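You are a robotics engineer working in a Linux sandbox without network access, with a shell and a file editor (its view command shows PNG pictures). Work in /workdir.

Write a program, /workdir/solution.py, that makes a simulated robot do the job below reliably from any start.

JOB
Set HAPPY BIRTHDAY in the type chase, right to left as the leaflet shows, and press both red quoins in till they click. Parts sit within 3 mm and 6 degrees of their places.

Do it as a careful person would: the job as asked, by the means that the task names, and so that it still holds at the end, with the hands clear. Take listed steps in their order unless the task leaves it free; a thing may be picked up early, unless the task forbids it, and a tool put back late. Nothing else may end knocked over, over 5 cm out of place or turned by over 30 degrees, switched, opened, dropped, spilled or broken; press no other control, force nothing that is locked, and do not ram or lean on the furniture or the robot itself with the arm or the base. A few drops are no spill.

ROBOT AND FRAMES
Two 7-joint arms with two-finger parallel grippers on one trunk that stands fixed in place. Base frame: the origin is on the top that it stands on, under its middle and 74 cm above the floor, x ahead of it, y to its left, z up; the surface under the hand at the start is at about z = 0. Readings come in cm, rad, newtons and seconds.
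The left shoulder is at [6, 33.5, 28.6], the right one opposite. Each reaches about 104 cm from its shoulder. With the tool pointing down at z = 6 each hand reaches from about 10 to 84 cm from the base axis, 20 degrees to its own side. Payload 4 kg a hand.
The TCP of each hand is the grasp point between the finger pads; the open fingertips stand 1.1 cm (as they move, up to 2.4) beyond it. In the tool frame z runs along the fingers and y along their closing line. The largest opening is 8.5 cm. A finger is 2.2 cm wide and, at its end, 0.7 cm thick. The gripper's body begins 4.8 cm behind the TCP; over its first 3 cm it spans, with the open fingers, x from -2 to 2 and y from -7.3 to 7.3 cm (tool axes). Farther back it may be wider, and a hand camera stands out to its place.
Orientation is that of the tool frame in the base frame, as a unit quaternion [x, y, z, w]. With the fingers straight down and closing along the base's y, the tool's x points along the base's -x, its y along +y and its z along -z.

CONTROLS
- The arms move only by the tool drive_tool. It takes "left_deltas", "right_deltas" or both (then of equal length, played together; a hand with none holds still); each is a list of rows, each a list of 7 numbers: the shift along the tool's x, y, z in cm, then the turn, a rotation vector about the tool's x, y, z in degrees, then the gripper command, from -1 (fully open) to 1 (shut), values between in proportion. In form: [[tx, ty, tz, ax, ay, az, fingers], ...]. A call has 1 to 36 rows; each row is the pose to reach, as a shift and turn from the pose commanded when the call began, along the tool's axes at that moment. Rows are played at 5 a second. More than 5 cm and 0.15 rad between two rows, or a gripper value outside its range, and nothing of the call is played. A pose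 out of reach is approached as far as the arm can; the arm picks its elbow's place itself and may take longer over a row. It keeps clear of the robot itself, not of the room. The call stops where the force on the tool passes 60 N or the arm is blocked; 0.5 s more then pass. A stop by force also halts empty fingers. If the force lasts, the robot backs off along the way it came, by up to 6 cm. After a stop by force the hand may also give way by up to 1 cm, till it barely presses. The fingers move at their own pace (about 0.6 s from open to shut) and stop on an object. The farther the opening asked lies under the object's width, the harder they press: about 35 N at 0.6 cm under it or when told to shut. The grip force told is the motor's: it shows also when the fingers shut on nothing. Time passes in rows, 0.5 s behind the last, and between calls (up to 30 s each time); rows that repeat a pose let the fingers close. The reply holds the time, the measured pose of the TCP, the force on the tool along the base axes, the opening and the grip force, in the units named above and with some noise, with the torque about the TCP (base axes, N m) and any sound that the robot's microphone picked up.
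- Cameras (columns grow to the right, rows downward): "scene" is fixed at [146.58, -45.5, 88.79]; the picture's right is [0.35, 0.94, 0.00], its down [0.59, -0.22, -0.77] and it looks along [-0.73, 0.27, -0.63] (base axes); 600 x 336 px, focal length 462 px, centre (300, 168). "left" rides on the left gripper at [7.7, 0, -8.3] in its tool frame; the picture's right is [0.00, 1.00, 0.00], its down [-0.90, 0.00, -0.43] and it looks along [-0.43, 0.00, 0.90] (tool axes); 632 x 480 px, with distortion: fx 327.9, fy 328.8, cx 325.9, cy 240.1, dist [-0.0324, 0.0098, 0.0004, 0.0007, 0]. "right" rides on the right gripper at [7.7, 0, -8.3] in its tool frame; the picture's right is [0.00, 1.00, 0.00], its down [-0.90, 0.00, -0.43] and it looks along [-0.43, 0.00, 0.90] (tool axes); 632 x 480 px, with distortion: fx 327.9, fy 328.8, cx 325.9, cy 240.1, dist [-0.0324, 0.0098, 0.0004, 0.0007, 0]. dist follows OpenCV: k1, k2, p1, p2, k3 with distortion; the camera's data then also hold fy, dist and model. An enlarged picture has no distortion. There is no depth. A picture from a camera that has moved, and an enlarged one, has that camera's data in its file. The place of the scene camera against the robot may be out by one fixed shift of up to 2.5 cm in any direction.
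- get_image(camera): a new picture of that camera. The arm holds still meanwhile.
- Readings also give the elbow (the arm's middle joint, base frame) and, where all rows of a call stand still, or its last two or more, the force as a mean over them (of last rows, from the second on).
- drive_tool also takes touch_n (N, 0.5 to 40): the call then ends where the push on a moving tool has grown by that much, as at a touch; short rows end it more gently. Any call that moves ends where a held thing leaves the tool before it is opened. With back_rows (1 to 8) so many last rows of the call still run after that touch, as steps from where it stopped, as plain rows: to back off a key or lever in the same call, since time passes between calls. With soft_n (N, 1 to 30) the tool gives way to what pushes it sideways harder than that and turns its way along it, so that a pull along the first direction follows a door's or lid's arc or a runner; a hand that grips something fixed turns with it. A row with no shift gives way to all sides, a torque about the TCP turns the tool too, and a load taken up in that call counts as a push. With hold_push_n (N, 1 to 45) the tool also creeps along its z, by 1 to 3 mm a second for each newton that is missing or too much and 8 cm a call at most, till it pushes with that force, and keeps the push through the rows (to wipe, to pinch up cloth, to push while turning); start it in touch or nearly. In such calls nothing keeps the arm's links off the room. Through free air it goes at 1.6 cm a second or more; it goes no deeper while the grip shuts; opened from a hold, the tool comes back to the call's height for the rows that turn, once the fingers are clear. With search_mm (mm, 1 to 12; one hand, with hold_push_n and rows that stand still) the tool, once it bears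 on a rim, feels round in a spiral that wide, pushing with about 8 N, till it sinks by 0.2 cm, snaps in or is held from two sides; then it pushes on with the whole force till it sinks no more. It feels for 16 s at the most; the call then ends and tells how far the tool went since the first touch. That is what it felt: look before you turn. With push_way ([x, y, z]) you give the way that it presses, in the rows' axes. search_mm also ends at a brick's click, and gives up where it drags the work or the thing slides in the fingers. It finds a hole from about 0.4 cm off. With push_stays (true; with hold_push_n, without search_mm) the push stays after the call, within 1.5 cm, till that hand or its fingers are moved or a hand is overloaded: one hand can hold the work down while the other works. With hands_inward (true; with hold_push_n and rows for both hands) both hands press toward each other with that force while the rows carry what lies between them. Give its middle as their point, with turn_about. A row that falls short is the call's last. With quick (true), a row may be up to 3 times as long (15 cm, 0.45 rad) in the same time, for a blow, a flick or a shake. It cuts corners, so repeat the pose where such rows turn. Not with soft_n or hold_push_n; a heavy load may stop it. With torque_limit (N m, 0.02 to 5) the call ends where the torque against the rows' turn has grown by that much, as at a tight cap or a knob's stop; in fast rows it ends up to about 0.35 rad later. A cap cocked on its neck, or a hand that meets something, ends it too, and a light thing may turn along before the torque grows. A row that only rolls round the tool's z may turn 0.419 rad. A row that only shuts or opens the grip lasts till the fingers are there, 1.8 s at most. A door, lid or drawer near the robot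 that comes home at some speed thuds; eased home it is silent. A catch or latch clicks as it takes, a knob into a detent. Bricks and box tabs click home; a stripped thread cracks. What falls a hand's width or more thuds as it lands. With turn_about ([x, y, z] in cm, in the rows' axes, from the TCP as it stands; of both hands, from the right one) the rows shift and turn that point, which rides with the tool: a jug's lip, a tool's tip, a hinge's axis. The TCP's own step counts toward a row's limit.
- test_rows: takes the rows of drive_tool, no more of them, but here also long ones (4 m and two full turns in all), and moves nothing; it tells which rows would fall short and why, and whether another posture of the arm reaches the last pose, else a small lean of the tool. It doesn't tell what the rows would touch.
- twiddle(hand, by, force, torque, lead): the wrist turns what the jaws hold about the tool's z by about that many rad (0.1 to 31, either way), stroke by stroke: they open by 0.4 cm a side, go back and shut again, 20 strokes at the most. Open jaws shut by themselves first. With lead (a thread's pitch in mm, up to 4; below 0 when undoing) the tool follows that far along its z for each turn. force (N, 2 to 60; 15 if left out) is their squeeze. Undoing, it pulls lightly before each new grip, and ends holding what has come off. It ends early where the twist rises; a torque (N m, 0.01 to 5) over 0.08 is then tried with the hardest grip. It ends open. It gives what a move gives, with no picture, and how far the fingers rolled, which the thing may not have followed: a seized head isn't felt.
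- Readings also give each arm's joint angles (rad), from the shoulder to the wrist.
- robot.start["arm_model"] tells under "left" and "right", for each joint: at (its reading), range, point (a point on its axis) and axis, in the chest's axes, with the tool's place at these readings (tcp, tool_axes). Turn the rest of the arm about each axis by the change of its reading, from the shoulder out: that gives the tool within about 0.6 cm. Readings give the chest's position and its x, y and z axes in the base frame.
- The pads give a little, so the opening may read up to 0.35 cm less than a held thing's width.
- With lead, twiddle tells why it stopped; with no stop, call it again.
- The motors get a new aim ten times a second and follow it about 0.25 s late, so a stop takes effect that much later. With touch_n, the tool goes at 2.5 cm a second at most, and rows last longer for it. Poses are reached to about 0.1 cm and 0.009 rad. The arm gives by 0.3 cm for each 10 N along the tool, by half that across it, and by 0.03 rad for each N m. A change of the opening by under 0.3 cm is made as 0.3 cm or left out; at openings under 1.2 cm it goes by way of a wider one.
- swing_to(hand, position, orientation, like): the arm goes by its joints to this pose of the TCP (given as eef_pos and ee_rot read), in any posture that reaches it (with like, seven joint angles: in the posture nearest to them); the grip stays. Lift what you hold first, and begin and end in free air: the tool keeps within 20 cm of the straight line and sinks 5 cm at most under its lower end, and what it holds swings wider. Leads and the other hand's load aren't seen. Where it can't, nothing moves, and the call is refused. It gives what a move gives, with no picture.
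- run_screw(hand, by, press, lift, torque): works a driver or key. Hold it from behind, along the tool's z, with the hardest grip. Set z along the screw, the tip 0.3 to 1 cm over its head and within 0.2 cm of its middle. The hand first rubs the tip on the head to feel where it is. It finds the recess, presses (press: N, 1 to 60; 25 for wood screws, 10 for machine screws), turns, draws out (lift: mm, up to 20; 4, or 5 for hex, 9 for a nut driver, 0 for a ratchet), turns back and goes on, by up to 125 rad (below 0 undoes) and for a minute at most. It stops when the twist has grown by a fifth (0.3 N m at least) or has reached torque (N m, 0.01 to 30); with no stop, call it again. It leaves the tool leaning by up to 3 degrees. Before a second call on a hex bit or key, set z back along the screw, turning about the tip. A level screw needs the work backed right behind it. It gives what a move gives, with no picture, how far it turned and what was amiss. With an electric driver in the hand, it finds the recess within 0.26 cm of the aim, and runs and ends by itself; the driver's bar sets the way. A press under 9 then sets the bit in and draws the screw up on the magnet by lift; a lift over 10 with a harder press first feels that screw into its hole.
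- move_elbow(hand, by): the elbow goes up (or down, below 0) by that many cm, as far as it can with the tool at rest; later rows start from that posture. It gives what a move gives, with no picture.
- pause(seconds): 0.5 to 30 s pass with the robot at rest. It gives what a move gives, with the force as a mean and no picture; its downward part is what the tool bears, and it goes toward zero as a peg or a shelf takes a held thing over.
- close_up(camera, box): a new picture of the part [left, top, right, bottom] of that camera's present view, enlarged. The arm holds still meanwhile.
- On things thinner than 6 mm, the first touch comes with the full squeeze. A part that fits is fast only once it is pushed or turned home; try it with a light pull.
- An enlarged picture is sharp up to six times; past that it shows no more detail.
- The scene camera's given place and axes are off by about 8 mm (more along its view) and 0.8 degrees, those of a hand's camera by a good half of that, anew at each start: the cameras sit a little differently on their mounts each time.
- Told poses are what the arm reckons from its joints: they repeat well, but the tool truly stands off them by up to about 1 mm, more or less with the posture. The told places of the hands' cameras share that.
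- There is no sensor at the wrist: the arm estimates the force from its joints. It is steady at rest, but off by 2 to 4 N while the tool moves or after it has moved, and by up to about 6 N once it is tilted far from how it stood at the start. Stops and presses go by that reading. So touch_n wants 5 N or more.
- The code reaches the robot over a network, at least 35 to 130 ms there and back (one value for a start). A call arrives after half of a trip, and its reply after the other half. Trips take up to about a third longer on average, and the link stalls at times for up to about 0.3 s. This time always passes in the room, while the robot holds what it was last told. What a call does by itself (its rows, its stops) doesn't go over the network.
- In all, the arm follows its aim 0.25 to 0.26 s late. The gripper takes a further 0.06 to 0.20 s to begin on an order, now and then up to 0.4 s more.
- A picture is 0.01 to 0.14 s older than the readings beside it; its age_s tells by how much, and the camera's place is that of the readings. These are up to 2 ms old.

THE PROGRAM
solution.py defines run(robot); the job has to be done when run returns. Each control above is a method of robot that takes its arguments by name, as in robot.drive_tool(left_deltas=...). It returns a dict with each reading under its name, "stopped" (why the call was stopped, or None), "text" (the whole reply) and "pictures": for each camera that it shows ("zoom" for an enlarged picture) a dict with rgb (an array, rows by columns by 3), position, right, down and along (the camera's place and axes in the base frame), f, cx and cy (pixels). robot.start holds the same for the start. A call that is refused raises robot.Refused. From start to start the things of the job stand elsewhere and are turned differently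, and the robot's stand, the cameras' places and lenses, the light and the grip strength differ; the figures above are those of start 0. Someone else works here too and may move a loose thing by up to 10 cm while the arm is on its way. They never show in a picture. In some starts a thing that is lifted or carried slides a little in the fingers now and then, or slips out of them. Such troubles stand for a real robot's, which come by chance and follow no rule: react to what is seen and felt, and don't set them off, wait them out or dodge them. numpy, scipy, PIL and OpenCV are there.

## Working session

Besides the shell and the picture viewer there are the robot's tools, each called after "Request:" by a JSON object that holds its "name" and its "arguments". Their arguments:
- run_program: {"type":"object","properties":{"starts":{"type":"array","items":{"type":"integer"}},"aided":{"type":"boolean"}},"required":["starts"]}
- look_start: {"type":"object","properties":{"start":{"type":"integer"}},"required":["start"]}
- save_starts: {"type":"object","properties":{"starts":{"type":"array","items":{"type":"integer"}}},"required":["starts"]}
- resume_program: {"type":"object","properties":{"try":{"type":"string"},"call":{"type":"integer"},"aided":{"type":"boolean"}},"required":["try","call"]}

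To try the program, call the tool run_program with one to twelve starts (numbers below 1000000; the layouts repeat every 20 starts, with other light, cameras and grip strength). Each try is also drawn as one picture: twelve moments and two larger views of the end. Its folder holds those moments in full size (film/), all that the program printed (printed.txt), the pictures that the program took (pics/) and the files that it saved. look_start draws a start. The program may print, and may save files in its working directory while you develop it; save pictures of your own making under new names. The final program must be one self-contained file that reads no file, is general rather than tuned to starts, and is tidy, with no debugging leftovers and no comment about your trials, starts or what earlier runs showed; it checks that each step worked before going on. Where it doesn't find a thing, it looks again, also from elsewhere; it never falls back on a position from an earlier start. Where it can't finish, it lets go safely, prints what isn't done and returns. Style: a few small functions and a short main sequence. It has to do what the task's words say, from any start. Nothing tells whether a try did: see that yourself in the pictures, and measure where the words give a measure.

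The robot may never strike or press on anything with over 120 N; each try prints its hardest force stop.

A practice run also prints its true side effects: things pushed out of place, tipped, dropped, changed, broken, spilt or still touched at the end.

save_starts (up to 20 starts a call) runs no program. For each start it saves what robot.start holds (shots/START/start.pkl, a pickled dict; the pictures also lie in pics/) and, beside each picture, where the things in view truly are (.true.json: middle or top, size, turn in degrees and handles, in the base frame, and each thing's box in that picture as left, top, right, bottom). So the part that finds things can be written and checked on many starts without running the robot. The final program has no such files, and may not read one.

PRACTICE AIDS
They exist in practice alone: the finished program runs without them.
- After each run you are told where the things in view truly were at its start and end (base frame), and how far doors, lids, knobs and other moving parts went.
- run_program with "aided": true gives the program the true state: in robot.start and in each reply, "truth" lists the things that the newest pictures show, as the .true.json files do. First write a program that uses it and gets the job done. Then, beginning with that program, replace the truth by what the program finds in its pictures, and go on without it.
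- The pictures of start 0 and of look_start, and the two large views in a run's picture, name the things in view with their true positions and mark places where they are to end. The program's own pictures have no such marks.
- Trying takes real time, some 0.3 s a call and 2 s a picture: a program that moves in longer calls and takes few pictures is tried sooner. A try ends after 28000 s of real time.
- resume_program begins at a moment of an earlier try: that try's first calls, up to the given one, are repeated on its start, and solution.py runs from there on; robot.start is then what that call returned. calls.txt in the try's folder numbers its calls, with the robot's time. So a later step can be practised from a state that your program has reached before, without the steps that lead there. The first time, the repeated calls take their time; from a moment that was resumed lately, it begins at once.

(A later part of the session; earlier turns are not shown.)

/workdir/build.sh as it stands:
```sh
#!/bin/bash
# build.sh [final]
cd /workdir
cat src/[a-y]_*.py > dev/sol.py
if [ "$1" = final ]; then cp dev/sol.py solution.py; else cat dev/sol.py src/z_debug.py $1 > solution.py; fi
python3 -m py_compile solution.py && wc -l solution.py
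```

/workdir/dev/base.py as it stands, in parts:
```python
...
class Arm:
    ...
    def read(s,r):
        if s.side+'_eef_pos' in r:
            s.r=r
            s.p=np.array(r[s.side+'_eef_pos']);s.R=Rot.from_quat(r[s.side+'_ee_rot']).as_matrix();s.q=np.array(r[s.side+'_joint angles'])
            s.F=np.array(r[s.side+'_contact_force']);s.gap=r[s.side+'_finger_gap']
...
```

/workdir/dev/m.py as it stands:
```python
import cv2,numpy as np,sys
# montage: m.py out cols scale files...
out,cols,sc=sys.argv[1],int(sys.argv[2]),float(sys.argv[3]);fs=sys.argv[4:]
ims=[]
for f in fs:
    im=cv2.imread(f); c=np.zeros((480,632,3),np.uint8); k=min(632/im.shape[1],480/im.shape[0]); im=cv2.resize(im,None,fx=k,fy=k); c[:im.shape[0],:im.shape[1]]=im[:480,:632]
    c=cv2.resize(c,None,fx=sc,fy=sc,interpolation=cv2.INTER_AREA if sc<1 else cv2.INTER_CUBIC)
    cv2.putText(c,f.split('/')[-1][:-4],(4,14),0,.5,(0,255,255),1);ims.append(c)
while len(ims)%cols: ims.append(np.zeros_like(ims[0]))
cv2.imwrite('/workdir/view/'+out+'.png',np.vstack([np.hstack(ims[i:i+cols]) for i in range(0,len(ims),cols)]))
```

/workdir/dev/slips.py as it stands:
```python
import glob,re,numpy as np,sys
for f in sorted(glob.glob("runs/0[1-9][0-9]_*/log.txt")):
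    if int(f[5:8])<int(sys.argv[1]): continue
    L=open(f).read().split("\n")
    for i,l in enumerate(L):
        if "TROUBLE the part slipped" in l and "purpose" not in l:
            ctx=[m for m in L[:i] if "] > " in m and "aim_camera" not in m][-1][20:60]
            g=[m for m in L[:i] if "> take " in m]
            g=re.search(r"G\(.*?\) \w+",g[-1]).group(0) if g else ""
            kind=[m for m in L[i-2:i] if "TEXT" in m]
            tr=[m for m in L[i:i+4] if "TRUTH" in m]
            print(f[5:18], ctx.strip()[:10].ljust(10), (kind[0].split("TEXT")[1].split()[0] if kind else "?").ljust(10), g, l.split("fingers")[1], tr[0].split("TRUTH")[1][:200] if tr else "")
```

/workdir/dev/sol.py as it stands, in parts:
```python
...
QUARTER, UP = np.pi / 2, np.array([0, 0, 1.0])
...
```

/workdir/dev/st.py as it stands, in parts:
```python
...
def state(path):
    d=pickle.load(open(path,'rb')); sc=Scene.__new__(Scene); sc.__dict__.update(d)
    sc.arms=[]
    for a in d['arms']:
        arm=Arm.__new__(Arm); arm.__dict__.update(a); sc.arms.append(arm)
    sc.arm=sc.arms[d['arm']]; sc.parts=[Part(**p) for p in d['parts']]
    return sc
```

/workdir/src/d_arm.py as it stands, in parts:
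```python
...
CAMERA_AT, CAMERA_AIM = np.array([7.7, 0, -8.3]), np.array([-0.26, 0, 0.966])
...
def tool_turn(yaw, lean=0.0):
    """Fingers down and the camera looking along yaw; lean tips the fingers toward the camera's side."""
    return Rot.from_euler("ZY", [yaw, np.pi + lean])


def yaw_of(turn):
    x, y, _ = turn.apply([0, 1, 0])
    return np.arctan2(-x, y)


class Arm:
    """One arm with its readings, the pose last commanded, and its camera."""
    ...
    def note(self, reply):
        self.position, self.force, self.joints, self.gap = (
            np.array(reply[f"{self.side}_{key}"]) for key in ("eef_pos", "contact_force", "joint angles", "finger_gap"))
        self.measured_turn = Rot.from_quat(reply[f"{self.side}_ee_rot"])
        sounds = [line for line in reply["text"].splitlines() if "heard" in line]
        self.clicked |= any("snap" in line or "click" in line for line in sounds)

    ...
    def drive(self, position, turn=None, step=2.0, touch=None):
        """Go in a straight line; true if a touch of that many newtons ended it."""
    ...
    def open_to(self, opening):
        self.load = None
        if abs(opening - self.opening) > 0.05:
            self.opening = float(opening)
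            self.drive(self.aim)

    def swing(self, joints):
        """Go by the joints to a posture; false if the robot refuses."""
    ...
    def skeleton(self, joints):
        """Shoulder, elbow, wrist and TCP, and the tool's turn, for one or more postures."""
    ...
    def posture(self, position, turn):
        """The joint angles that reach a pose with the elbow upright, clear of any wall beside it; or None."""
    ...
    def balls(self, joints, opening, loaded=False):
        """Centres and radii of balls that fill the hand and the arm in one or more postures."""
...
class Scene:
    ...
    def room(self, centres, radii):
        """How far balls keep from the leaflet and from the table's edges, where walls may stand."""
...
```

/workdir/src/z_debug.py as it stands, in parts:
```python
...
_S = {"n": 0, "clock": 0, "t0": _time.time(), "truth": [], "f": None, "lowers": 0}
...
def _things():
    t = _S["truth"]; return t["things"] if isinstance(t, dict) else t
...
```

Request:
{"name": "run_program", "arguments": {"starts": [140,141,159,129,0,8,13,14], "aided": true}}

```text
start 140: the program ran to its end; ended at 690 s after 493 calls; force stops 0; side effects: none; picture: runs/039_start140/film.png
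truly, at the start (base frame, cm): wooden letter h block middle [53.7, -17.4, 1.2], turned 104.0 degrees; wooden letter a block middle [60.6, -16.0, 1.2], turned 124.0 degrees; wooden letter p block middle [64.0, 5.0, 1.2], turned 53.0 degrees; wooden letter p block middle [50.2, 5.9, 1.2], turned -25.0 degrees; wooden letter y block middle [77.7, 8.6, 1.2], turned 82.0 degrees; wooden letter b block middle [79.6, -13.1, 1.2], turned -168.0 degrees; wooden letter i block middle [35.6, -16.0, 1.2], turned 114.0 degrees; wooden letter r block middle [92.4, -6.4, 1.2], turned -128.0 degrees; wooden letter t block middle [41.2, -23.3, 1.2], turned -17.0 degrees; wooden letter h block middle [57.0, 10.3, 1.2], turned -163.0 degrees; wooden letter d block middle [17.3, -1.0, 1.2], turned -176.0 degrees; wooden letter a block middle [41.9, -3.1, 1.2], turned -6.0 degrees; wooden letter y block middle [29.2, 8.5, 1.2], turned 34.0 degrees; red quoin middle [71.9, 1.3, 1.0], turned -169.0 degrees; red quoin middle [77.8, -30.4, 1.0], turned -63.0 degrees; type leaflet middle [55.7, 25.5, 13.3], turned 4.0 degrees
truly, at the end (base frame, cm): wooden letter h block middle [59.7, -3.2, 2.0], turned 0.0 degrees; wooden letter a block middle [52.1, -8.8, 2.0], turned 0.0 degrees; wooden letter p block middle [54.3, -3.2, 2.0], turned 0.0 degrees; wooden letter p block middle [55.9, -3.2, 2.0], turned 0.0 degrees; wooden letter y block middle [50.0, -8.8, 2.0], turned 0.0 degrees; wooden letter b block middle [62.2, -8.8, 2.0], turned 0.0 degrees; wooden letter i block middle [60.8, -8.8, 2.0], turned 0.0 degrees; wooden letter r block middle [59.4, -8.8, 2.0], turned 0.0 degrees; wooden letter t block middle [57.7, -8.8, 2.0], turned 0.0 degrees; wooden letter h block middle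 [55.9, -8.8, 2.0], turned 0.0 degrees; wooden letter d block middle [54.0, -8.8, 2.0], turned 0.0 degrees; wooden letter a block middle [57.8, -3.2, 2.0], turned 0.0 degrees; wooden letter y block middle [52.5, -3.2, 2.0], turned 0.0 degrees; red quoin middle [50.4, -3.2, 1.8], turned 0.0 degrees; red quoin middle [47.9, -8.8, 1.8], turned 180.0 degrees; type leaflet middle [55.7, 25.5, 13.3], turned 4.0 degrees
[ 300  407.0   323] TROUBLE the part slipped out of the fingers [ 69.07 -16.84   8.49]
[ 493  689.7   548] END [6, 9]

start 141: the program ran to its end; ended at 707 s after 463 calls; force stops 0; side effects: none; picture: runs/039_start141/film.png
truly, at the start (base frame, cm): wooden letter h block middle [52.3, 6.9, 1.2], turned 109.0 degrees; wooden letter a block middle [83.9, -1.0, 1.2], turned -59.0 degrees; wooden letter p block middle [28.3, 16.6, 1.2], turned 29.0 degrees; wooden letter p block middle [26.8, 8.3, 1.2], turned 175.0 degrees; wooden letter y block middle [65.5, 4.1, 1.2], turned -1.0 degrees; wooden letter b block middle [79.6, -18.2, 1.2], turned 57.0 degrees; wooden letter i block middle [28.3, -17.5, 1.2], turned -103.0 degrees; wooden letter r block middle [82.7, 5.9, 1.2], turned -55.0 degrees; wooden letter t block middle [38.5, 2.3, 1.2], turned -120.0 degrees; wooden letter h block middle [67.2, -15.0, 1.2], turned 74.0 degrees; wooden letter d block middle [30.4, -3.2, 1.2], turned -103.0 degrees; wooden letter a block middle [59.0, 9.0, 1.2], turned -90.0 degrees; wooden letter y block middle [34.9, -8.8, 1.2], turned -123.0 degrees; red quoin middle [55.4, -29.3, 1.0], turned 138.0 degrees; red quoin middle [73.4, -16.2, 1.0], turned 130.0 degrees; type leaflet middle [54.3, 25.6, 13.3], turned 12.0 degrees
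truly, at the end (base frame, cm): wooden letter h block middle [59.7, -3.2, 2.0], turned 0.0 degrees; wooden letter a block middle [52.1, -8.8, 2.0], turned 0.0 degrees; wooden letter p block middle [54.3, -3.2, 2.0], turned -1.0 degrees; wooden letter p block middle [55.9, -3.2, 2.0], turned 0.0 degrees; wooden letter y block middle [50.1, -8.8, 2.0], turned 0.0 degrees; wooden letter b block middle [62.2, -8.8, 2.0], turned 0.0 degrees; wooden letter i block middle [60.8, -8.8, 2.0], turned 0.0 degrees; wooden letter r block middle [59.5, -8.8, 2.0], turned 0.0 degrees; wooden letter t block middle [57.7, -8.8, 2.0], turned 0.0 degrees; wooden letter h block middle [55.9, -8.8, 2.0], turned 0.0 degrees; wooden letter d block middle [54.1, -8.8, 2.0], turned 0.0 degrees; wooden letter a block middle [57.8, -3.2, 2.0], turned 0.0 degrees; wooden letter y block middle [52.4, -3.2, 2.0], turned 0.0 degrees; red quoin middle [47.9, -8.8, 1.8], turned 0.0 degrees; red quoin middle [50.4, -3.2, 1.8], turned -180.0 degrees; type leaflet middle [54.3, 25.6, 13.3], turned 12.0 degrees
[ 165  262.3   199] TROUBLE the part couldn't be gripped and lifted [ 55.26 -29.28   3.51]
[ 463  706.7   532] END [6, 9]

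start 159: the program ran to its end; ended at 658 s after 473 calls; force stops 0; side effects: none; picture: runs/039_start159/film.png
truly, at the start (base frame, cm): wooden letter h block middle [56.3, -3.1, 1.2], turned 24.0 degrees; wooden letter a block middle [43.2, -3.2, 1.2], turned 160.0 degrees; wooden letter p block middle [79.4, 4.2, 1.2], turned -88.0 degrees; wooden letter p block middle [66.6, -10.3, 1.2], turned -57.0 degrees; wooden letter y block middle [49.6, 21.5, 1.2], turned 97.0 degrees; wooden letter b block middle [40.3, 7.2, 1.2], turned 64.0 degrees; wooden letter i block middle [61.5, -3.6, 1.2], turned -169.0 degrees; wooden letter r block middle [33.0, -6.5, 1.2], turned -125.0 degrees; wooden letter t block middle [73.5, 4.4, 1.2], turned 52.0 degrees; wooden letter h block middle [27.7, -2.4, 1.2], turned 135.0 degrees; wooden letter d block middle [73.5, 18.0, 1.2], turned -69.0 degrees; wooden letter a block middle [66.0, 26.4, 1.2], turned 39.0 degrees; wooden letter y block middle [78.3, -7.7, 1.2], turned 88.0 degrees; red quoin middle [38.9, 1.9, 1.0], turned -154.0 degrees; red quoin middle [42.0, 15.9, 1.0], turned 34.0 degrees; type leaflet middle [58.8, -24.8, 13.3], turned 180.0 degrees
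truly, at the end (base frame, cm): wooden letter h block middle [50.3, 3.2, 2.0], turned -180.0 degrees; wooden letter a block middle [52.2, 3.2, 2.0], turned -180.0 degrees; wooden letter p block middle [55.7, 3.2, 2.0], turned -180.0 degrees; wooden letter p block middle [54.1, 3.2, 2.0], turned -180.0 degrees; wooden letter y block middle [57.6, 3.2, 2.0], turned 180.0 degrees; wooden letter b block middle [47.8, 8.8, 2.0], turned -180.0 degrees; wooden letter i block middle [49.2, 8.8, 2.0], turned -180.0 degrees; wooden letter r block middle [50.6, 8.8, 2.0], turned -180.0 degrees; wooden letter t block middle [52.3, 8.8, 2.0], turned -180.0 degrees; wooden letter h block middle [54.1, 8.8, 2.0], turned -180.0 degrees; wooden letter d block middle [56.0, 8.8, 2.0], turned -180.0 degrees; wooden letter a block middle [57.9, 8.8, 2.0], turned -180.0 degrees; wooden letter y block middle [60.0, 8.8, 2.0], turned 180.0 degrees; red quoin middle [62.1, 8.8, 1.8], turned 0.0 degrees; red quoin middle [59.6, 3.2, 1.8], turned 0.0 degrees; type leaflet middle [58.8, -24.8, 13.3], turned 180.0 degrees
[  49   76.7    59] TROUBLE the part couldn't be gripped and lifted [56.07 -3.36  3.52]
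[ 414  569.0   449] TROUBLE the part slipped out of the fingers [55.66 -5.97  8.46]
[ 473  657.6   519] END [6, 9]

start 129: the program ran to its end; ended at 638 s after 447 calls; force stops 0; side effects: none; picture: runs/039_start129/film.png
truly, at the start (base frame, cm): wooden letter h block middle [39.3, -8.9, 1.2], turned -18.0 degrees; wooden letter a block middle [40.6, -17.7, 1.2], turned -18.0 degrees; wooden letter p block middle [57.8, -22.8, 1.2], turned 49.0 degrees; wooden letter p block middle [52.0, -21.4, 1.2], turned 162.0 degrees; wooden letter y block middle [39.9, -0.5, 1.2], turned 132.0 degrees; wooden letter b block middle [71.9, 2.5, 1.2], turned -161.0 degrees; wooden letter i block middle [18.5, -14.2, 1.2], turned 109.0 degrees; wooden letter r block middle [86.1, -5.9, 1.2], turned 16.0 degrees; wooden letter t block middle [22.8, -0.5, 1.2], turned -62.0 degrees; wooden letter h block middle [87.8, -21.7, 1.2], turned -109.0 degrees; wooden letter d block middle [34.7, -10.3, 1.2], turned 125.0 degrees; wooden letter a block middle [34.4, 2.4, 1.2], turned -85.0 degrees; wooden letter y block middle [32.6, -16.9, 1.2], turned -29.0 degrees; red quoin middle [63.9, -15.0, 1.0], turned -71.0 degrees; red quoin middle [79.6, -1.9, 1.0], turned 144.0 degrees; type leaflet middle [42.8, 21.1, 13.3], turned 7.0 degrees
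truly, at the end (base frame, cm): wooden letter h block middle [59.7, -3.2, 2.0], turned 0.0 degrees; wooden letter a block middle [57.8, -3.2, 2.0], turned 0.0 degrees; wooden letter p block middle [54.3, -3.2, 2.0], turned 0.0 degrees; wooden letter p block middle [55.9, -3.2, 2.0], turned 0.0 degrees; wooden letter y block middle [52.4, -3.2, 2.0], turned 0.0 degrees; wooden letter b block middle [62.2, -8.8, 2.0], turned 0.0 degrees; wooden letter i block middle [60.8, -8.8, 2.0], turned 0.0 degrees; wooden letter r block middle [59.4, -8.8, 2.0], turned 0.0 degrees; wooden letter t block middle [57.7, -8.8, 2.0], turned 0.0 degrees; wooden letter h block middle [55.9, -8.8, 2.0], turned 0.0 degrees; wooden letter d block middle [54.0, -8.8, 2.0], turned 0.0 degrees; wooden letter a block middle [52.1, -8.8, 2.0], turned 0.0 degrees; wooden letter y block middle [50.0, -8.8, 2.0], turned 0.0 degrees; red quoin middle [50.4, -3.2, 1.8], turned 0.0 degrees; red quoin middle [47.9, -8.8, 1.8], turned 180.0 degrees; type leaflet middle [42.8, 21.1, 13.3], turned 7.0 degrees
[ 447  638.5   492] END [6, 9]

start 0: the program ran to its end; ended at 708 s after 512 calls; force stops 0; side effects: none; picture: runs/039_start0/film.png
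truly, at the start (base frame, cm): wooden letter h block middle [53.6, -17.4, 1.2], turned 104.0 degrees; wooden letter a block middle [60.6, -16.0, 1.2], turned 124.0 degrees; wooden letter p block middle [64.0, 5.0, 1.2], turned 53.0 degrees; wooden letter p block middle [50.2, 5.9, 1.2], turned -25.0 degrees; wooden letter y block middle [77.7, 8.6, 1.2], turned 82.0 degrees; wooden letter b block middle [79.6, -13.1, 1.2], turned -168.0 degrees; wooden letter i block middle [35.6, -16.1, 1.2], turned 114.0 degrees; wooden letter r block middle [92.4, -6.4, 1.2], turned -128.0 degrees; wooden letter t block middle [41.2, -23.3, 1.2], turned -17.0 degrees; wooden letter h block middle [57.0, 10.3, 1.2], turned -163.0 degrees; wooden letter d block middle [17.3, -1.0, 1.2], turned -176.0 degrees; wooden letter a block middle [41.9, -3.1, 1.2], turned -6.0 degrees; wooden letter y block middle [29.2, 8.4, 1.2], turned 34.0 degrees; red quoin middle [71.9, 1.3, 1.0], turned -169.0 degrees; red quoin middle [77.8, -30.4, 1.0], turned -63.0 degrees; type leaflet middle [55.7, 25.5, 13.3], turned 4.0 degrees
truly, at the end (base frame, cm): wooden letter h block middle [55.9, -8.8, 2.0], turned 0.0 degrees; wooden letter a block middle [52.1, -8.8, 2.0], turned 0.0 degrees; wooden letter p block middle [54.3, -3.2, 2.0], turned 0.0 degrees; wooden letter p block middle [55.9, -3.2, 2.0], turned 0.0 degrees; wooden letter y block middle [50.0, -8.8, 2.0], turned 0.0 degrees; wooden letter b block middle [62.2, -8.8, 2.0], turned 0.0 degrees; wooden letter i block middle [60.8, -8.8, 2.0], turned 0.0 degrees; wooden letter r block middle [59.4, -8.8, 2.0], turned 0.0 degrees; wooden letter t block middle [57.7, -8.8, 2.0], turned 0.0 degrees; wooden letter h block middle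 [59.7, -3.2, 2.0], turned 0.0 degrees; wooden letter d block middle [54.1, -8.8, 2.0], turned 0.0 degrees; wooden letter a block middle [57.8, -3.2, 2.0], turned 0.0 degrees; wooden letter y block middle [52.5, -3.2, 2.0], turned 0.0 degrees; red quoin middle [50.4, -3.2, 1.8], turned 0.0 degrees; red quoin middle [47.9, -8.8, 1.8], turned 180.0 degrees; type leaflet middle [55.7, 25.5, 13.3], turned 4.0 degrees
[  50   84.6    63] TROUBLE the part slipped out of the fingers [58.87 -5.6   8.98]
[ 512  708.2   550] END [6, 9]

start 8: the program ran to its end; ended at 1072 s after 695 calls; force stops 0; side effects: none; picture: runs/039_start8/film.png
truly, at the start (base frame, cm): wooden letter h block middle [30.8, -1.9, 1.2], turned 137.0 degrees; wooden letter a block middle [73.4, 0.4, 1.2], turned -116.0 degrees; wooden letter p block middle [35.3, -11.6, 1.2], turned -86.0 degrees; wooden letter p block middle [45.1, 7.2, 1.2], turned 65.0 degrees; wooden letter y block middle [69.4, 6.3, 1.2], turned 179.0 degrees; wooden letter b block middle [78.2, -13.4, 1.2], turned 58.0 degrees; wooden letter i block middle [47.0, -19.7, 1.2], turned -23.0 degrees; wooden letter r block middle [90.4, -5.0, 1.2], turned 173.0 degrees; wooden letter t block middle [29.1, 2.7, 1.2], turned 70.0 degrees; wooden letter h block middle [59.6, 4.6, 1.2], turned 92.0 degrees; wooden letter d block middle [55.2, 8.4, 1.2], turned 96.0 degrees; wooden letter a block middle [20.3, 1.3, 1.2], turned -74.0 degrees; wooden letter y block middle [31.8, 16.8, 1.2], turned -105.0 degrees; red quoin middle [55.5, -15.7, 1.0], turned 89.0 degrees; red quoin middle [77.9, -5.8, 1.0], turned -80.0 degrees; type leaflet middle [58.7, 23.0, 13.3], turned -3.0 degrees
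truly, at the end (base frame, cm): wooden letter h block middle [55.9, -8.8, 2.0], turned 0.0 degrees; wooden letter a block middle [52.0, -8.8, 2.0], turned 0.0 degrees; wooden letter p block middle [55.9, -3.2, 2.0], turned 0.0 degrees; wooden letter p block middle [54.3, -3.2, 2.0], turned 0.0 degrees; wooden letter y block middle [52.4, -3.2, 2.0], turned 0.0 degrees; wooden letter b block middle [62.2, -8.8, 2.0], turned 0.0 degrees; wooden letter i block middle [60.8, -8.8, 2.0], turned 180.0 degrees; wooden letter r block middle [59.4, -8.8, 2.0], turned 0.0 degrees; wooden letter t block middle [57.7, -8.8, 2.0], turned 0.0 degrees; wooden letter h block middle [59.7, -3.2, 2.0], turned 0.0 degrees; wooden letter d block middle [54.0, -8.8, 2.0], turned 0.0 degrees; wooden letter a block middle [57.8, -3.2, 2.0], turned 0.0 degrees; wooden letter y block middle [50.0, -8.8, 2.0], turned 0.0 degrees; red quoin middle [50.4, -3.2, 1.8], turned 0.0 degrees; red quoin middle [47.9, -8.8, 1.8], turned 180.0 degrees; type leaflet middle [58.7, 23.0, 13.3], turned -3.0 degrees
[  78  111.8    88] TROUBLE the part slipped out of the fingers [ 66.73 -17.83   4.35]
[ 237  340.4   272] TROUBLE the part slipped out of the fingers [ 76.01 -13.21   7.79]
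[ 297  423.0   333] TROUBLE the part slipped out of the fingers [59.73 -9.22  9.13]
[ 485  762.1   575] TROUBLE the part slipped out of the fingers [75.53 -4.4  10.75]
[ 695 1071.8   785] END [6, 9]

start 13: the program ran to its end; ended at 761 s after 492 calls; force stops 0; side effects: none; picture: runs/039_start13/film.png
truly, at the start (base frame, cm): wooden letter h block middle [33.1, 24.2, 1.2], turned 83.0 degrees; wooden letter a block middle [28.4, -22.5, 1.2], turned -18.0 degrees; wooden letter p block middle [8.9, 14.9, 1.2], turned -78.0 degrees; wooden letter p block middle [12.9, -4.7, 1.2], turned -34.0 degrees; wooden letter y block middle [44.2, -4.8, 1.2], turned 95.0 degrees; wooden letter b block middle [30.4, -36.0, 1.2], turned 174.0 degrees; wooden letter i block middle [39.2, 17.5, 1.2], turned 137.0 degrees; wooden letter r block middle [39.9, -25.0, 1.2], turned -11.0 degrees; wooden letter t block middle [27.2, 34.0, 1.2], turned 30.0 degrees; wooden letter h block middle [29.3, 9.9, 1.2], turned 100.0 degrees; wooden letter d block middle [18.2, -17.2, 1.2], turned -41.0 degrees; wooden letter a block middle [10.7, 2.7, 1.2], turned -168.0 degrees; wooden letter y block middle [36.7, 7.2, 1.2], turned -53.0 degrees; red quoin middle [40.3, -19.1, 1.0], turned -169.0 degrees; red quoin middle [18.8, -23.6, 1.0], turned -80.0 degrees; type leaflet middle [60.6, -1.5, 13.3], turned -98.0 degrees
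truly, at the end (base frame, cm): wooden letter h block middle [31.8, -9.7, 2.0], turned -90.0 degrees; wooden letter a block middle [26.2, -2.1, 2.0], turned -90.0 degrees; wooden letter p block middle [31.8, -5.9, 2.0], turned -90.0 degrees; wooden letter p block middle [31.8, -4.3, 2.0], turned -90.0 degrees; wooden letter y block middle [31.8, -2.5, 2.0], turned -90.0 degrees; wooden letter b block middle [26.2, -12.2, 2.0], turned -90.0 degrees; wooden letter i block middle [26.2, -10.9, 2.0], turned -90.0 degrees; wooden letter r block middle [26.2, -9.5, 2.0], turned -90.0 degrees; wooden letter t block middle [26.2, -7.7, 2.0], turned -90.0 degrees; wooden letter h block middle [26.2, -5.9, 2.0], turned -90.0 degrees; wooden letter d block middle [26.2, -4.1, 2.0], turned -90.0 degrees; wooden letter a block middle [31.8, -7.8, 2.0], turned -90.0 degrees; wooden letter y block middle [26.2, 0.0, 2.0], turned -89.0 degrees; red quoin middle [31.8, -0.4, 1.8], turned 90.0 degrees; red quoin middle [26.2, 2.1, 1.8], turned 90.0 degrees
[ 492  760.7   566] END [6, 9]

start 14: the program ran to its end; ended at 614 s after 422 calls; force stops 0; side effects: none; picture: runs/039_start14/film.png
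truly, at the start (base frame, cm): wooden letter h block middle [42.3, 3.2, 1.2], turned 56.0 degrees; wooden letter a block middle [71.8, -19.2, 1.2], turned 34.0 degrees; wooden letter p block middle [66.1, 7.1, 1.2], turned -109.0 degrees; wooden letter p block middle [54.4, 7.5, 1.2], turned -119.0 degrees; wooden letter y block middle [38.0, -14.4, 1.2], turned 139.0 degrees; wooden letter b block middle [78.1, -11.9, 1.2], turned 129.0 degrees; wooden letter r block middle [86.2, -8.1, 1.2], turned -37.0 degrees; wooden letter t block middle [50.4, -24.5, 1.2], turned 133.0 degrees; wooden letter h block middle [62.4, -17.3, 1.2], turned 7.0 degrees; wooden letter d block middle [69.8, -0.2, 1.2], turned -10.0 degrees; wooden letter a block middle [37.5, -3.7, 1.2], turned 38.0 degrees; wooden letter y block middle [30.9, 5.0, 1.2], turned 125.0 degrees; red quoin middle [60.6, 6.6, 1.0], turned -53.0 degrees; red quoin middle [61.6, -22.1, 1.0], turned -77.0 degrees; type leaflet middle [60.4, 22.3, 13.3], turned 0.0 degrees; wooden letter e block middle [72.3, -11.9, 1.2], turned 2.0 degrees
truly, at the end (base frame, cm): wooden letter h block middle [59.7, -3.2, 2.0], turned 0.0 degrees; wooden letter a block middle [52.1, -8.8, 2.0], turned 0.0 degrees; wooden letter p block middle [54.3, -3.2, 2.0], turned 0.0 degrees; wooden letter p block middle [55.9, -3.2, 2.0], turned 0.0 degrees; wooden letter y block middle [50.0, -8.8, 2.0], turned 0.0 degrees; wooden letter b block middle [62.2, -8.8, 2.0], turned 0.0 degrees; wooden letter i block middle [60.8, -8.8, 2.0], turned 0.0 degrees; wooden letter r block middle [59.4, -8.8, 2.0], turned 0.0 degrees; wooden letter t block middle [57.7, -8.8, 2.0], turned 0.0 degrees; wooden letter h block middle [55.9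, -8.8, 2.0], turned 0.0 degrees; wooden letter d block middle [54.0, -8.8, 2.0], turned 0.0 degrees; wooden letter a block middle [57.8, -3.2, 2.0], turned 0.0 degrees; wooden letter y block middle [52.5, -3.2, 2.0], turned 0.0 degrees; red quoin middle [50.4, -3.2, 1.8], turned 0.0 degrees; red quoin middle [47.9, -8.8, 1.8], turned -180.0 degrees; type leaflet middle [61.9, 26.2, 13.3], turned -4.0 degrees
[ 215  308.4   247] MOVED type leaflet [60.4, 22.3, 13.3] [61.9, 26.2, 13.3]
[ 422  613.9   480] END [6, 9]
```

```bash
cd /workdir; python3 dev/slips.py 39; awk -F'[][]' '{split($2,a," "); if (a[1]>=196 && a[1]<=220) print}' runs/039_start14/log.txt | grep -v verify | cut -c1-260;  grep "survey" runs/039_start14/log.txt | cut -c1-150
```

```text
039_start0/lo > set_part swing_to   G(right tw0 ln0 sh-0.33 pl1.1 direct) H  [58.87 -5.6   8.98]  [('h block', [59.1, -6.0, 3.0], -45.0, 0)]
039_start140/ > set_part swing_to   G(right tw0 ln0 sh-0.36 pl1.1 direct) R  [ 69.07 -16.84   8.49]  [('r block', [68.8, -17.0, 1.2], -164.0, 0)]
039_start159/ > set_part swing_to   G(left tw180 ln0 sh0.28 pl1.1 direct) Y  [55.66 -5.97  8.46]  [('y block', [55.9, -5.7, 1.2], 52.0, 0)]
039_start8/lo > put_down drive_tool G(right tw270 ln15 sh0.00 pl1.2 fetch) A  [ 66.73 -17.83   4.35]  [('a block', [68.1, -18.4, 1.2], -112.0, 0)]
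039_start8/lo > put_down swing_to   G(left tw90 ln30 sh0.00 pl1.2 fetch) B  [ 76.01 -13.21   7.79]  [('a block', [51.0, -17.5, 1.2], -166.0, 90), ('b block', [77.2, -13.6, 1.2], 58.0, 0), ('e block', [72.3, -11.9, 1.2], 2.0, 0)]
039_start8/lo > set_part swing_to   G(right tw180 ln0 sh0.75 pl1.1 direct) I  [59.73 -9.22  9.13]  [('a block', [51.0, -17.5, 1.2], -166.0, 90), ('b block', [62.2, -8.8, 2.0], 0.0, 0), ('i block', [60.4, -8.9, 2.4], 20.0, 46)]
039_start8/lo > put_down swing_to   G(right tw0 ln42 sh0.00 pl1.2 fetch) R  [75.53 -4.4  10.75]  [('red quoin', [77.9, -5.8, 1.0], -80.0, 0)]
[ 196  282.1   226]     swing l [ 77.7  -11.17   7.93] err [ 0.01  0.05 -0.06] q [ 0.46  1.23 -0.03  0.61 -0.25  0.84  0.55] gap 8.53 F [-0.1  1.9 -0.6]
[ 197  283.3   227]     drive l [ 77.7  -11.17   7.93] at [-0.    0.03 -0.03] F [-0.6  1.  -1.7] gap 4.6  
[ 197  283.3   227] < hover_over (G(left tw0 ln30 sh0.00 pl1.2 fetch) B[ 78.16 -11.75 128.29]b0.0m0.04) 
[ 199  283.3   228] < read_block B[ 78.09 -11.79 128.73]b0.0m0.04 
[ 200  283.3   229] > take  G(left tw0 ln30 sh0.00 pl1.2 fetch) B[ 78.09 -11.79 128.73]b0.0m0.04
[ 201  285.1   229]     drive l [ 77.7  -11.17   7.93] at [-0.    0.03 -0.05] F [-0.5  1.1 -1.7] gap 3.59  
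[ 202  286.0   230]     drive l [ 77.63 -11.22   5.13] at [ 0.03 -0.01 -0.03] F [ 0.7  0.7 -1.4] gap 3.59  
[ 203  287.8   230]     drive l [ 77.63 -11.22   3.13] at [-0.02 -0.01 -0.02] F [ 1.5  0.9 -1. ] gap 3.59  t7
[ 204  288.8   231]     drive l [ 77.63 -11.22   3.13] at [0.02 0.03 0.01] F [ 1.8  1.7 -1.4] gap 2.39  
[ 205  290.1   232]     drive l [ 77.63 -11.22   3.13] at [ 0.01  0.03 -0.01] F [ 1.8  1.8 -1.4] gap 2.39  
[ 206  291.2   233]     drive l [ 77.63 -11.22   7.93] at [-0.08  0.03 -0.02] F [ 0.9 -1.1 -2.1] gap 2.39  
[ 206  291.2   233] > put_down 
[ 207  294.3   236]     swing l [73.8   5.08 10.85] err [-0.04 -0.03  0.  ] q [ 0.44  0.85  0.    1.42  0.44  0.29 -0.09] gap 2.39 F [-0.3  1.6 -0.5]
[ 208  297.9   239]     swing l [46.54  7.58  7.93] err [-0.02  0.01  0.01] q [ 0.37  0.56 -0.05  2.22  1.06 -0.24 -0.61] gap 2.39 F [ 1.2 -0.6 -2.6]
[ 209  298.6   240]     drive l [46.54  7.58  6.13] at [ 0.   -0.03 -0.01] F [ 0.5  3.  -2.8] gap 2.39  
[ 210  300.9   242]     drive l [46.54  7.58  3.03] at [0.   0.01 0.4 ] F [ 1.   1.8 -0.3] gap 2.39 TOUCH t6
[ 211  301.9   243]     drive l [46.54  7.58  3.43] at [-0.01  0.01 -0.01] F [ 1.1  1.8 -1.2] gap 3.8  
[ 212  303.1   243]     drive l [46.54  7.58  7.93] at [-0.03 -0.02  0.03] F [ 0.1 -0.2 -2.4] gap 3.8  
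[ 212  303.1   243] > bring  B
[ 213  307.2   246]     swing l [47.23  6.71  8.35] err [ 0.03 -0.03 -0.03] q [ 0.56  0.68 -0.01  1.66  0.01  0.8   0.32] gap 3.8 F [ 1.6  1.1 -0.1]
[ 214  308.4   246]     drive l [47.23  6.71  8.35] at [ 0.03 -0.02 -0.05] F [1.6 1.  0. ] gap 4.6  
[ 214  308.4   246] < hover_over (G(left tw0 ln0 sh-0.37 pl1.1 direct) B[ 47.     7.   128.73]b0.0m1.00) 
[ 215  308.4   247] MOVED type leaflet [60.4, 22.3, 13.3] [61.9, 26.2, 13.3]
[ 216  308.4   248] < read_block B[ 47.07   7.08 129.12]b0.0m0.04 
[ 217  308.4   248] > take  G(left tw0 ln0 sh-0.37 pl1.1 direct) B[ 47.07   7.08 129.12]b0.0m0.04
[ 218  310.2   248]     drive l [47.23  6.71  8.35] at [ 0.03 -0.03 -0.04] F [ 1.5  1.  -0.1] gap 3.53  
[ 219  311.2   249]     drive l [47.3   6.79  5.55] at [-0.01  0.07 -0.03] F [ 0.6  0.7 -0.2] gap 3.53  
[ 220  313.0   250]     drive l [47.3   6.79  3.55] at [-0.    0.01 -0.08] F [ 0.5  2.6 -1.5] gap 3.53  t7
[   0    0.0     0] > survey 
[  10   12.2    12] < survey None chase [55.   -5.5   0.07] leaflet [60.5 23.   0. ] table [ -8.  -42.5] [118.   43.5] [42.23  3.3 ] [ 50.73 -24.45] [
```

```bash
cd /workdir && sed -n 203,216p runs/039_start14/calls.txt; cat > /tmp/p14.py <<'E'

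def _leaf(robot):
    robot.get_image(camera="scene")
    print([(t["centre"], t["yaw"]) for t in _things() if "leaf" in t["name"]])
def _run(robot):
    arm = Arm.__new__(Arm)
    import pickle, base64, zlib
    d = pickle.loads(zlib.decompress(base64.b64decode("%s")))
    arm.__dict__.update(d["arms"][1]); arm.robot = robot; arm.note(robot.start); arm.opening = 2.19
    _leaf(robot)
    turn = tool_turn(np.radians(128.73), np.radians(30))
    for q in ([0.44, 0.85, 0., 1.42, 0.44, 0.29, -0.09], arm.posture(np.array([46.54, 7.58, 7.93]), turn)):
        arm.swing(np.array(q)); _leaf(robot); print(arm.joints)
    arm.drive(np.array([46.54, 7.58, 3.45])); _leaf(robot)
    arm.open_to(3.8); arm.drive(np.array([46.54, 7.58, 7.93])); _leaf(robot)
    arm.swing(np.array([0.56, 0.68, 0, 1.66, 0.01, 0.8, 0.32])); _leaf(robot)
    _S["scene"] = type("S", (), {"lines": []})
E
python3 - <<'E'
import base64,zlib
b=base64.b64encode(zlib.compress(open('/workdir/runs/036_start1072/state391.pkl','rb').read())).decode()
s=open('/tmp/p14.py').read()%b
open('/tmp/p14.py','w').write(s)
E
./build.sh /tmp/p14.py
```

```text
203 287.8 s drive_tool
204 288.8 s drive_tool
205 290.1 s drive_tool
206 291.2 s drive_tool
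207 294.3 s swing_to
208 297.9 s swing_to
209 298.6 s drive_tool
210 300.9 s drive_tool
211 301.9 s drive_tool
212 303.1 s drive_tool
213 307.2 s swing_to
214 308.4 s drive_tool
215 308.5 s get_image
216 308.6 s close_up
1442 solution.py
```

Request:
{"name": "resume_program", "arguments": {"try": "039_start14", "call": 206, "aided": true}}

```text
start 14: the program ran to its end; ended at 306 s after 12 calls; force stops 0; side effects: none; picture: runs/040_start14/film.png
truly, at the start (base frame, cm): wooden letter h block middle [42.3, 3.2, 1.2], turned 56.0 degrees; wooden letter a block middle [71.8, -19.2, 1.2], turned 34.0 degrees; wooden letter p block middle [66.1, 7.1, 1.2], turned -109.0 degrees; wooden letter p block middle [54.4, 7.5, 1.2], turned -119.0 degrees; wooden letter y block middle [38.0, -14.4, 1.2], turned 139.0 degrees; wooden letter b block middle [78.1, -11.9, 1.2], turned 129.0 degrees; wooden letter r block middle [86.2, -8.1, 1.2], turned -37.0 degrees; wooden letter t block middle [50.4, -24.5, 1.2], turned 133.0 degrees; wooden letter h block middle [62.4, -17.3, 1.2], turned 7.0 degrees; wooden letter d block middle [69.8, -0.2, 1.2], turned -10.0 degrees; wooden letter a block middle [37.5, -3.7, 1.2], turned 38.0 degrees; wooden letter y block middle [30.9, 5.0, 1.2], turned 125.0 degrees; red quoin middle [60.6, 6.6, 1.0], turned -53.0 degrees; red quoin middle [61.6, -22.1, 1.0], turned -77.0 degrees; type leaflet middle [60.4, 22.3, 13.3], turned 0.0 degrees; wooden letter e block middle [72.3, -11.9, 1.2], turned 2.0 degrees
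truly, at the end (base frame, cm): wooden letter h block middle [59.7, -3.2, 2.0], turned 0.0 degrees; wooden letter a block middle [71.8, -19.2, 1.2], turned 34.0 degrees; wooden letter p block middle [54.3, -3.2, 2.0], turned 0.0 degrees; wooden letter p block middle [55.9, -3.2, 2.0], turned 0.0 degrees; wooden letter y block middle [38.0, -14.4, 1.2], turned 139.0 degrees; wooden letter b block middle [47.1, 7.0, 1.2], turned 129.0 degrees; wooden letter i block middle [25.1, -6.2, 1.2], turned -134.0 degrees; wooden letter r block middle [86.2, -8.1, 1.2], turned -37.0 degrees; wooden letter t block middle [50.4, -24.5, 1.2], turned 133.0 degrees; wooden letter h block middle [62.4, -17.3, 1.2], turned 7.0 degrees; wooden letter d block middle [69.8, -0.2, 1.2], turned -10.0 degrees; wooden letter a block middle [57.8, -3.2, 2.0], turned 0.0 degrees; wooden letter y block middle [52.5, -3.2, 2.0], turned 0.0 degrees; red quoin middle [50.4, -3.2, 1.8], turned 0.0 degrees; red quoin middle [61.6, -22.1, 1.0], turned -77.0 degrees; type leaflet middle [60.5, 28.1, 13.3], turned -5.0 degrees
[]
[]
[ 0.44  0.85  0.01  1.42  0.4   0.29 -0.05]
[([60.4, 22.3, 13.3], 0.0)]
[ 0.36  0.57 -0.06  2.21  1.1  -0.23 -0.64]
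[([60.4, 22.3, 13.3], 0.0)]
[([60.4, 22.3, 13.3], 0.0)]
[  12  306.3   170] MOVED type leaflet [60.4, 22.3, 13.3] [60.5, 28.1, 13.3]
[([60.5, 28.1, 13.3], -5.0)]
[  12  306.3   170] END []
```

```bash
cd /workdir && cat dev/st.py; ls runs/040_start14/film runs/040_start14/pics | tail -32; python3 - <<'E'
exec(open('/workdir/dev/st.py').read())
sc=state('/workdir/runs/036_start1072/state391.pkl')
sc.leaflet=np.array([60.5,23,0.])
arm=sc.arms[1]
a=np.array([0.36,0.57,-0.06,2.21,1.1,-0.23,-0.64]);b=np.array([0.56,0.68,0,1.66,0.01,0.8,0.32])
for q in np.linspace(a,b,11):
    p,t=arm.skeleton(q); c,r=arm.balls(q,3.8)
    print(q,p[1,0],p[2,0],p[3,0],t[0].apply(UP),'cam',p[3,0]+t[0].apply(CAMERA_AT),round(sc.room(c,r),2))
E
```

```text
import pickle,time,sys,json,glob
exec(open('/workdir/dev/sol.py').read())
np.set_printoptions(precision=2,suppress=True,linewidth=160)
def load(path):
    j=json.load(open(path+'.json')); j={k:(np.array(v) if isinstance(v,list) else v) for k,v in j.items()}
    j['rgb']=cv2.imread(path+'.png')[...,::-1].copy()
    return j
def state(path):
    d=pickle.load(open(path,'rb')); sc=Scene.__new__(Scene); sc.__dict__.update(d)
    sc.arms=[]
    for a in d['arms']:
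        arm=Arm.__new__(Arm); arm.__dict__.update(a); sc.arms.append(arm)
    sc.arm=sc.arms[d['arm']]; sc.parts=[Part(**p) for p in d['parts']]
    return sc
runs/040_start14/film:
00_0s.png
01_18s.png
02_59s.png
03_76s.png
04_100s.png
05_122s.png
06_158s.png
07_190s.png
08_243s.png
09_288s.png
10_299s.png
11_306s.png

runs/040_start14/pics:
239_scene.json
239_scene.png
241_scene.json
241_scene.png
243_scene.json
243_scene.png
245_scene.json
245_scene.png
248_scene.json
248_scene.png
250_scene.json
250_scene.png
[ 0.36  0.57 -0.06  2.21  1.1  -0.23 -0.64] [27.25 25.01 63.99] [37.09 19.69 34.61] [46.77  7.67  7.79] [ 0.31 -0.39 -0.87] cam [48.31  5.65 18.82] 3.37
[ 0.38  0.58 -0.05  2.15  0.99 -0.13 -0.54] [27.45 24.44 63.74] [38.41 18.54 34.87] [49.58  9.    7.63] [ 0.36 -0.31 -0.88] cam [50.76  6.18 18.53] 2.89
[ 0.4   0.59 -0.05  2.1   0.88 -0.02 -0.45] [27.63 23.87 63.49] [39.68 17.36 35.19] [51.69 10.25  7.56] [ 0.39 -0.23 -0.89] cam [52.75  6.66 18.24] 2.5
[ 0.42  0.6  -0.04  2.04  0.77  0.08 -0.35] [27.79 23.28 63.23] [40.89 16.14 35.55] [53.11 11.33  7.53] [ 0.39 -0.16 -0.91] cam [54.28  7.04 17.94] 1.61
[ 0.44  0.61 -0.04  1.99  0.66  0.18 -0.26] [27.93 22.68 62.96] [42.05 14.9  35.97] [53.87 12.11  7.5 ] [ 0.38 -0.09 -0.92] cam [55.33  7.22 17.61] 0.8
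[ 0.46  0.62 -0.03  1.94  0.56  0.29 -0.16] [28.06 22.08 62.69] [43.14 13.63 36.43] [54.01 12.51  7.47] [ 0.35 -0.04 -0.94] cam [55.91  7.15 17.26] 0.35
[ 0.48  0.64 -0.02  1.88  0.45  0.39 -0.06] [28.17 21.47 62.42] [44.16 12.33 36.94] [53.59 12.46  7.46] [ 0.3   0.   -0.95] cam [56.03  6.76 16.93] 0.31
[ 0.5   0.65 -0.02  1.82  0.34  0.49  0.03] [28.26 20.85 62.14] [45.12 11.02 37.49] [52.68 11.91  7.5 ] [ 0.24  0.03 -0.97] cam [55.72  5.98 16.65] 0.76
[ 0.52  0.66 -0.01  1.77  0.23  0.59  0.13] [28.33 20.22 61.86] [46.    9.68 38.09] [51.35 10.83  7.63] [ 0.17  0.04 -0.98] cam [55.01  4.78 16.48] 1.74
[ 0.54  0.67 -0.01  1.71  0.12  0.7   0.22] [28.38 19.59 61.58] [46.82  8.32 38.74] [49.67  9.22  7.93] [ 0.09  0.03 -1.  ] cam [53.93  3.15 16.49] 3.29
[0.56 0.68 0.   1.66 0.01 0.8  0.32] [28.42 18.96 61.29] [47.56  6.96 39.42] [47.72  7.12  8.47] [ 0.01  0.01 -1.  ] cam [52.54  1.11 16.76] 5.4
```

```bash
cd /workdir && python3 - <<'E'
exec(open('/workdir/dev/st.py').read())
sc=state('/workdir/runs/036_start1072/state391.pkl')
arm=sc.arms[0]
a=np.array([0.09,0.81,-0.01,1.54,-0.01,0.09,0.38]);b=np.array([0.07,0.79,0.01,1.83,1.18,-0.36,-0.76])
for q in np.linspace(a,b,11):
    p,t=arm.skeleton(q)
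    print(q,p[1,0],p[2,0],p[3,0],t[0].apply(UP),round(yaw_of(t[0]),2))
print()
for q in ([-0.03,0.81,-0.16,1.56,0.45,0.07,-0.02],[-0.1,0.83,-0.26,1.59,0.45,0.05,0.03]):
    p,t=arm.skeleton(np.array(q))
    print(q,p[1,0],p[2,0],p[3,0],t[0].apply(UP),round(yaw_of(t[0]),2))
E
python3 dev/m.py l14 3 0.7 runs/040_start14/pics/248_scene.png runs/040_start14/pics/250_scene.png runs/040_start14/film/10_299s.png; cat runs/040_start14/log.txt | cut -c1-200
```

```text
[ 0.09  0.81 -0.01  1.54 -0.01  0.09  0.38] [ 36.36 -30.25  57.59] [ 58.62 -27.93  35.49] [ 78.48 -25.8   11.86] [ 0.64  0.07 -0.76] -2.76
[ 0.09  0.81 -0.01  1.57  0.11  0.04  0.27] [ 36.31 -30.32  57.65] [ 57.97 -28.15  34.96] [ 78.29 -26.26  11.69] [ 0.66  0.06 -0.75] -2.76
[ 0.09  0.81 -0.01  1.6   0.23  0.    0.15] [ 36.26 -30.38  57.71] [ 57.31 -28.38  34.44] [ 78.03 -26.4   11.53] [ 0.67  0.06 -0.74] -2.76
[ 0.08  0.8  -0.    1.63  0.35 -0.05  0.04] [ 36.2  -30.45  57.77] [ 56.63 -28.6   33.94] [ 77.67 -26.23  11.36] [ 0.68  0.08 -0.73] -2.76
[ 0.08  0.8  -0.    1.66  0.47 -0.09 -0.08] [ 36.15 -30.51  57.83] [ 55.94 -28.82  33.45] [ 77.16 -25.76  11.13] [ 0.69  0.1  -0.72] -2.75
[ 0.08  0.8   0.    1.69  0.58 -0.13 -0.19] [ 36.1  -30.58  57.9 ] [ 55.23 -29.04  32.99] [ 76.45 -25.03  10.81] [ 0.69  0.13 -0.72] -2.73
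[ 0.08  0.8   0.    1.71  0.7  -0.18 -0.3 ] [ 36.04 -30.64  57.96] [ 54.51 -29.26  32.54] [ 75.52 -24.08  10.41] [ 0.68  0.17 -0.72] -2.7
[ 0.08  0.8   0.    1.74  0.82 -0.23 -0.42] [ 35.99 -30.71  58.02] [ 53.77 -29.48  32.11] [ 74.32 -22.96   9.9 ] [ 0.66  0.21 -0.72] -2.67
[ 0.07  0.79  0.01  1.77  0.94 -0.27 -0.53] [ 35.94 -30.77  58.08] [ 53.02 -29.69  31.7 ] [ 72.82 -21.71   9.29] [ 0.64  0.26 -0.72] -2.64
[ 0.07  0.79  0.01  1.8   1.06 -0.31 -0.65] [ 35.88 -30.83  58.14] [ 52.26 -29.9   31.3 ] [ 71.   -20.39   8.59] [ 0.61  0.31 -0.73] -2.6
[ 0.07  0.79  0.01  1.83  1.18 -0.36 -0.76] [ 35.83 -30.9   58.2 ] [ 51.48 -30.11  30.93] [ 68.85 -19.07   7.82] [ 0.56  0.36 -0.75] -2.57

[-0.03, 0.81, -0.16, 1.56, 0.45, 0.07, -0.02] [ 36.47 -33.9   57.59] [ 58.26 -29.55  35.34] [ 78.34 -26.15  12.03] [ 0.65  0.11 -0.75] -2.75
[-0.1, 0.83, -0.26, 1.59, 0.45, 0.05, 0.03] [ 36.91 -36.09  56.98] [ 57.67 -30.05  34.15] [ 77.1  -24.68  10.66] [ 0.63  0.17 -0.76] -2.71
[   2  294.3   162]     swing l [73.85  5.23 10.89] err [ 0.02  0.03 -0.02] q [ 0.44  0.85  0.01  1.42  0.4   0.29 -0.05] gap 2.39 F [-0.4  1.6 -0.8]
[   4  297.8   165]     swing l [46.54  7.58  7.93] err [-0.03  0.02  0.  ] q [ 0.36  0.57 -0.06  2.21  1.1  -0.23 -0.64] gap 2.39 F [ 2.1  0.  -2.4]
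[   6  299.0   166]     drive l [46.54  7.58  3.45] at [0.03 0.05 0.01] F [-0.5  2.2 -2.4] gap 2.39  
[   8  300.1   167]     drive l [46.54  7.58  3.45] at [0.   0.02 0.01] F [ 0.   2.1 -2.1] gap 3.8  
[   9  301.2   168]     drive l [46.54  7.58  7.93] at [0.01 0.01 0.03] F [ 0.5  1.7 -1.8] gap 3.8  
[  11  306.3   170]     swing l [47.72  7.12  8.47] err [-0.02  0.    0.03] q [ 0.55  0.68 -0.02  1.66  0.02  0.8   0.31] gap 3.8 F [0.5 0.5 1.3]
[  12  306.3   170] MOVED type leaflet [60.4, 22.3, 13.3] [60.5, 28.1, 13.3]
[  12  306.3   170] END []
```

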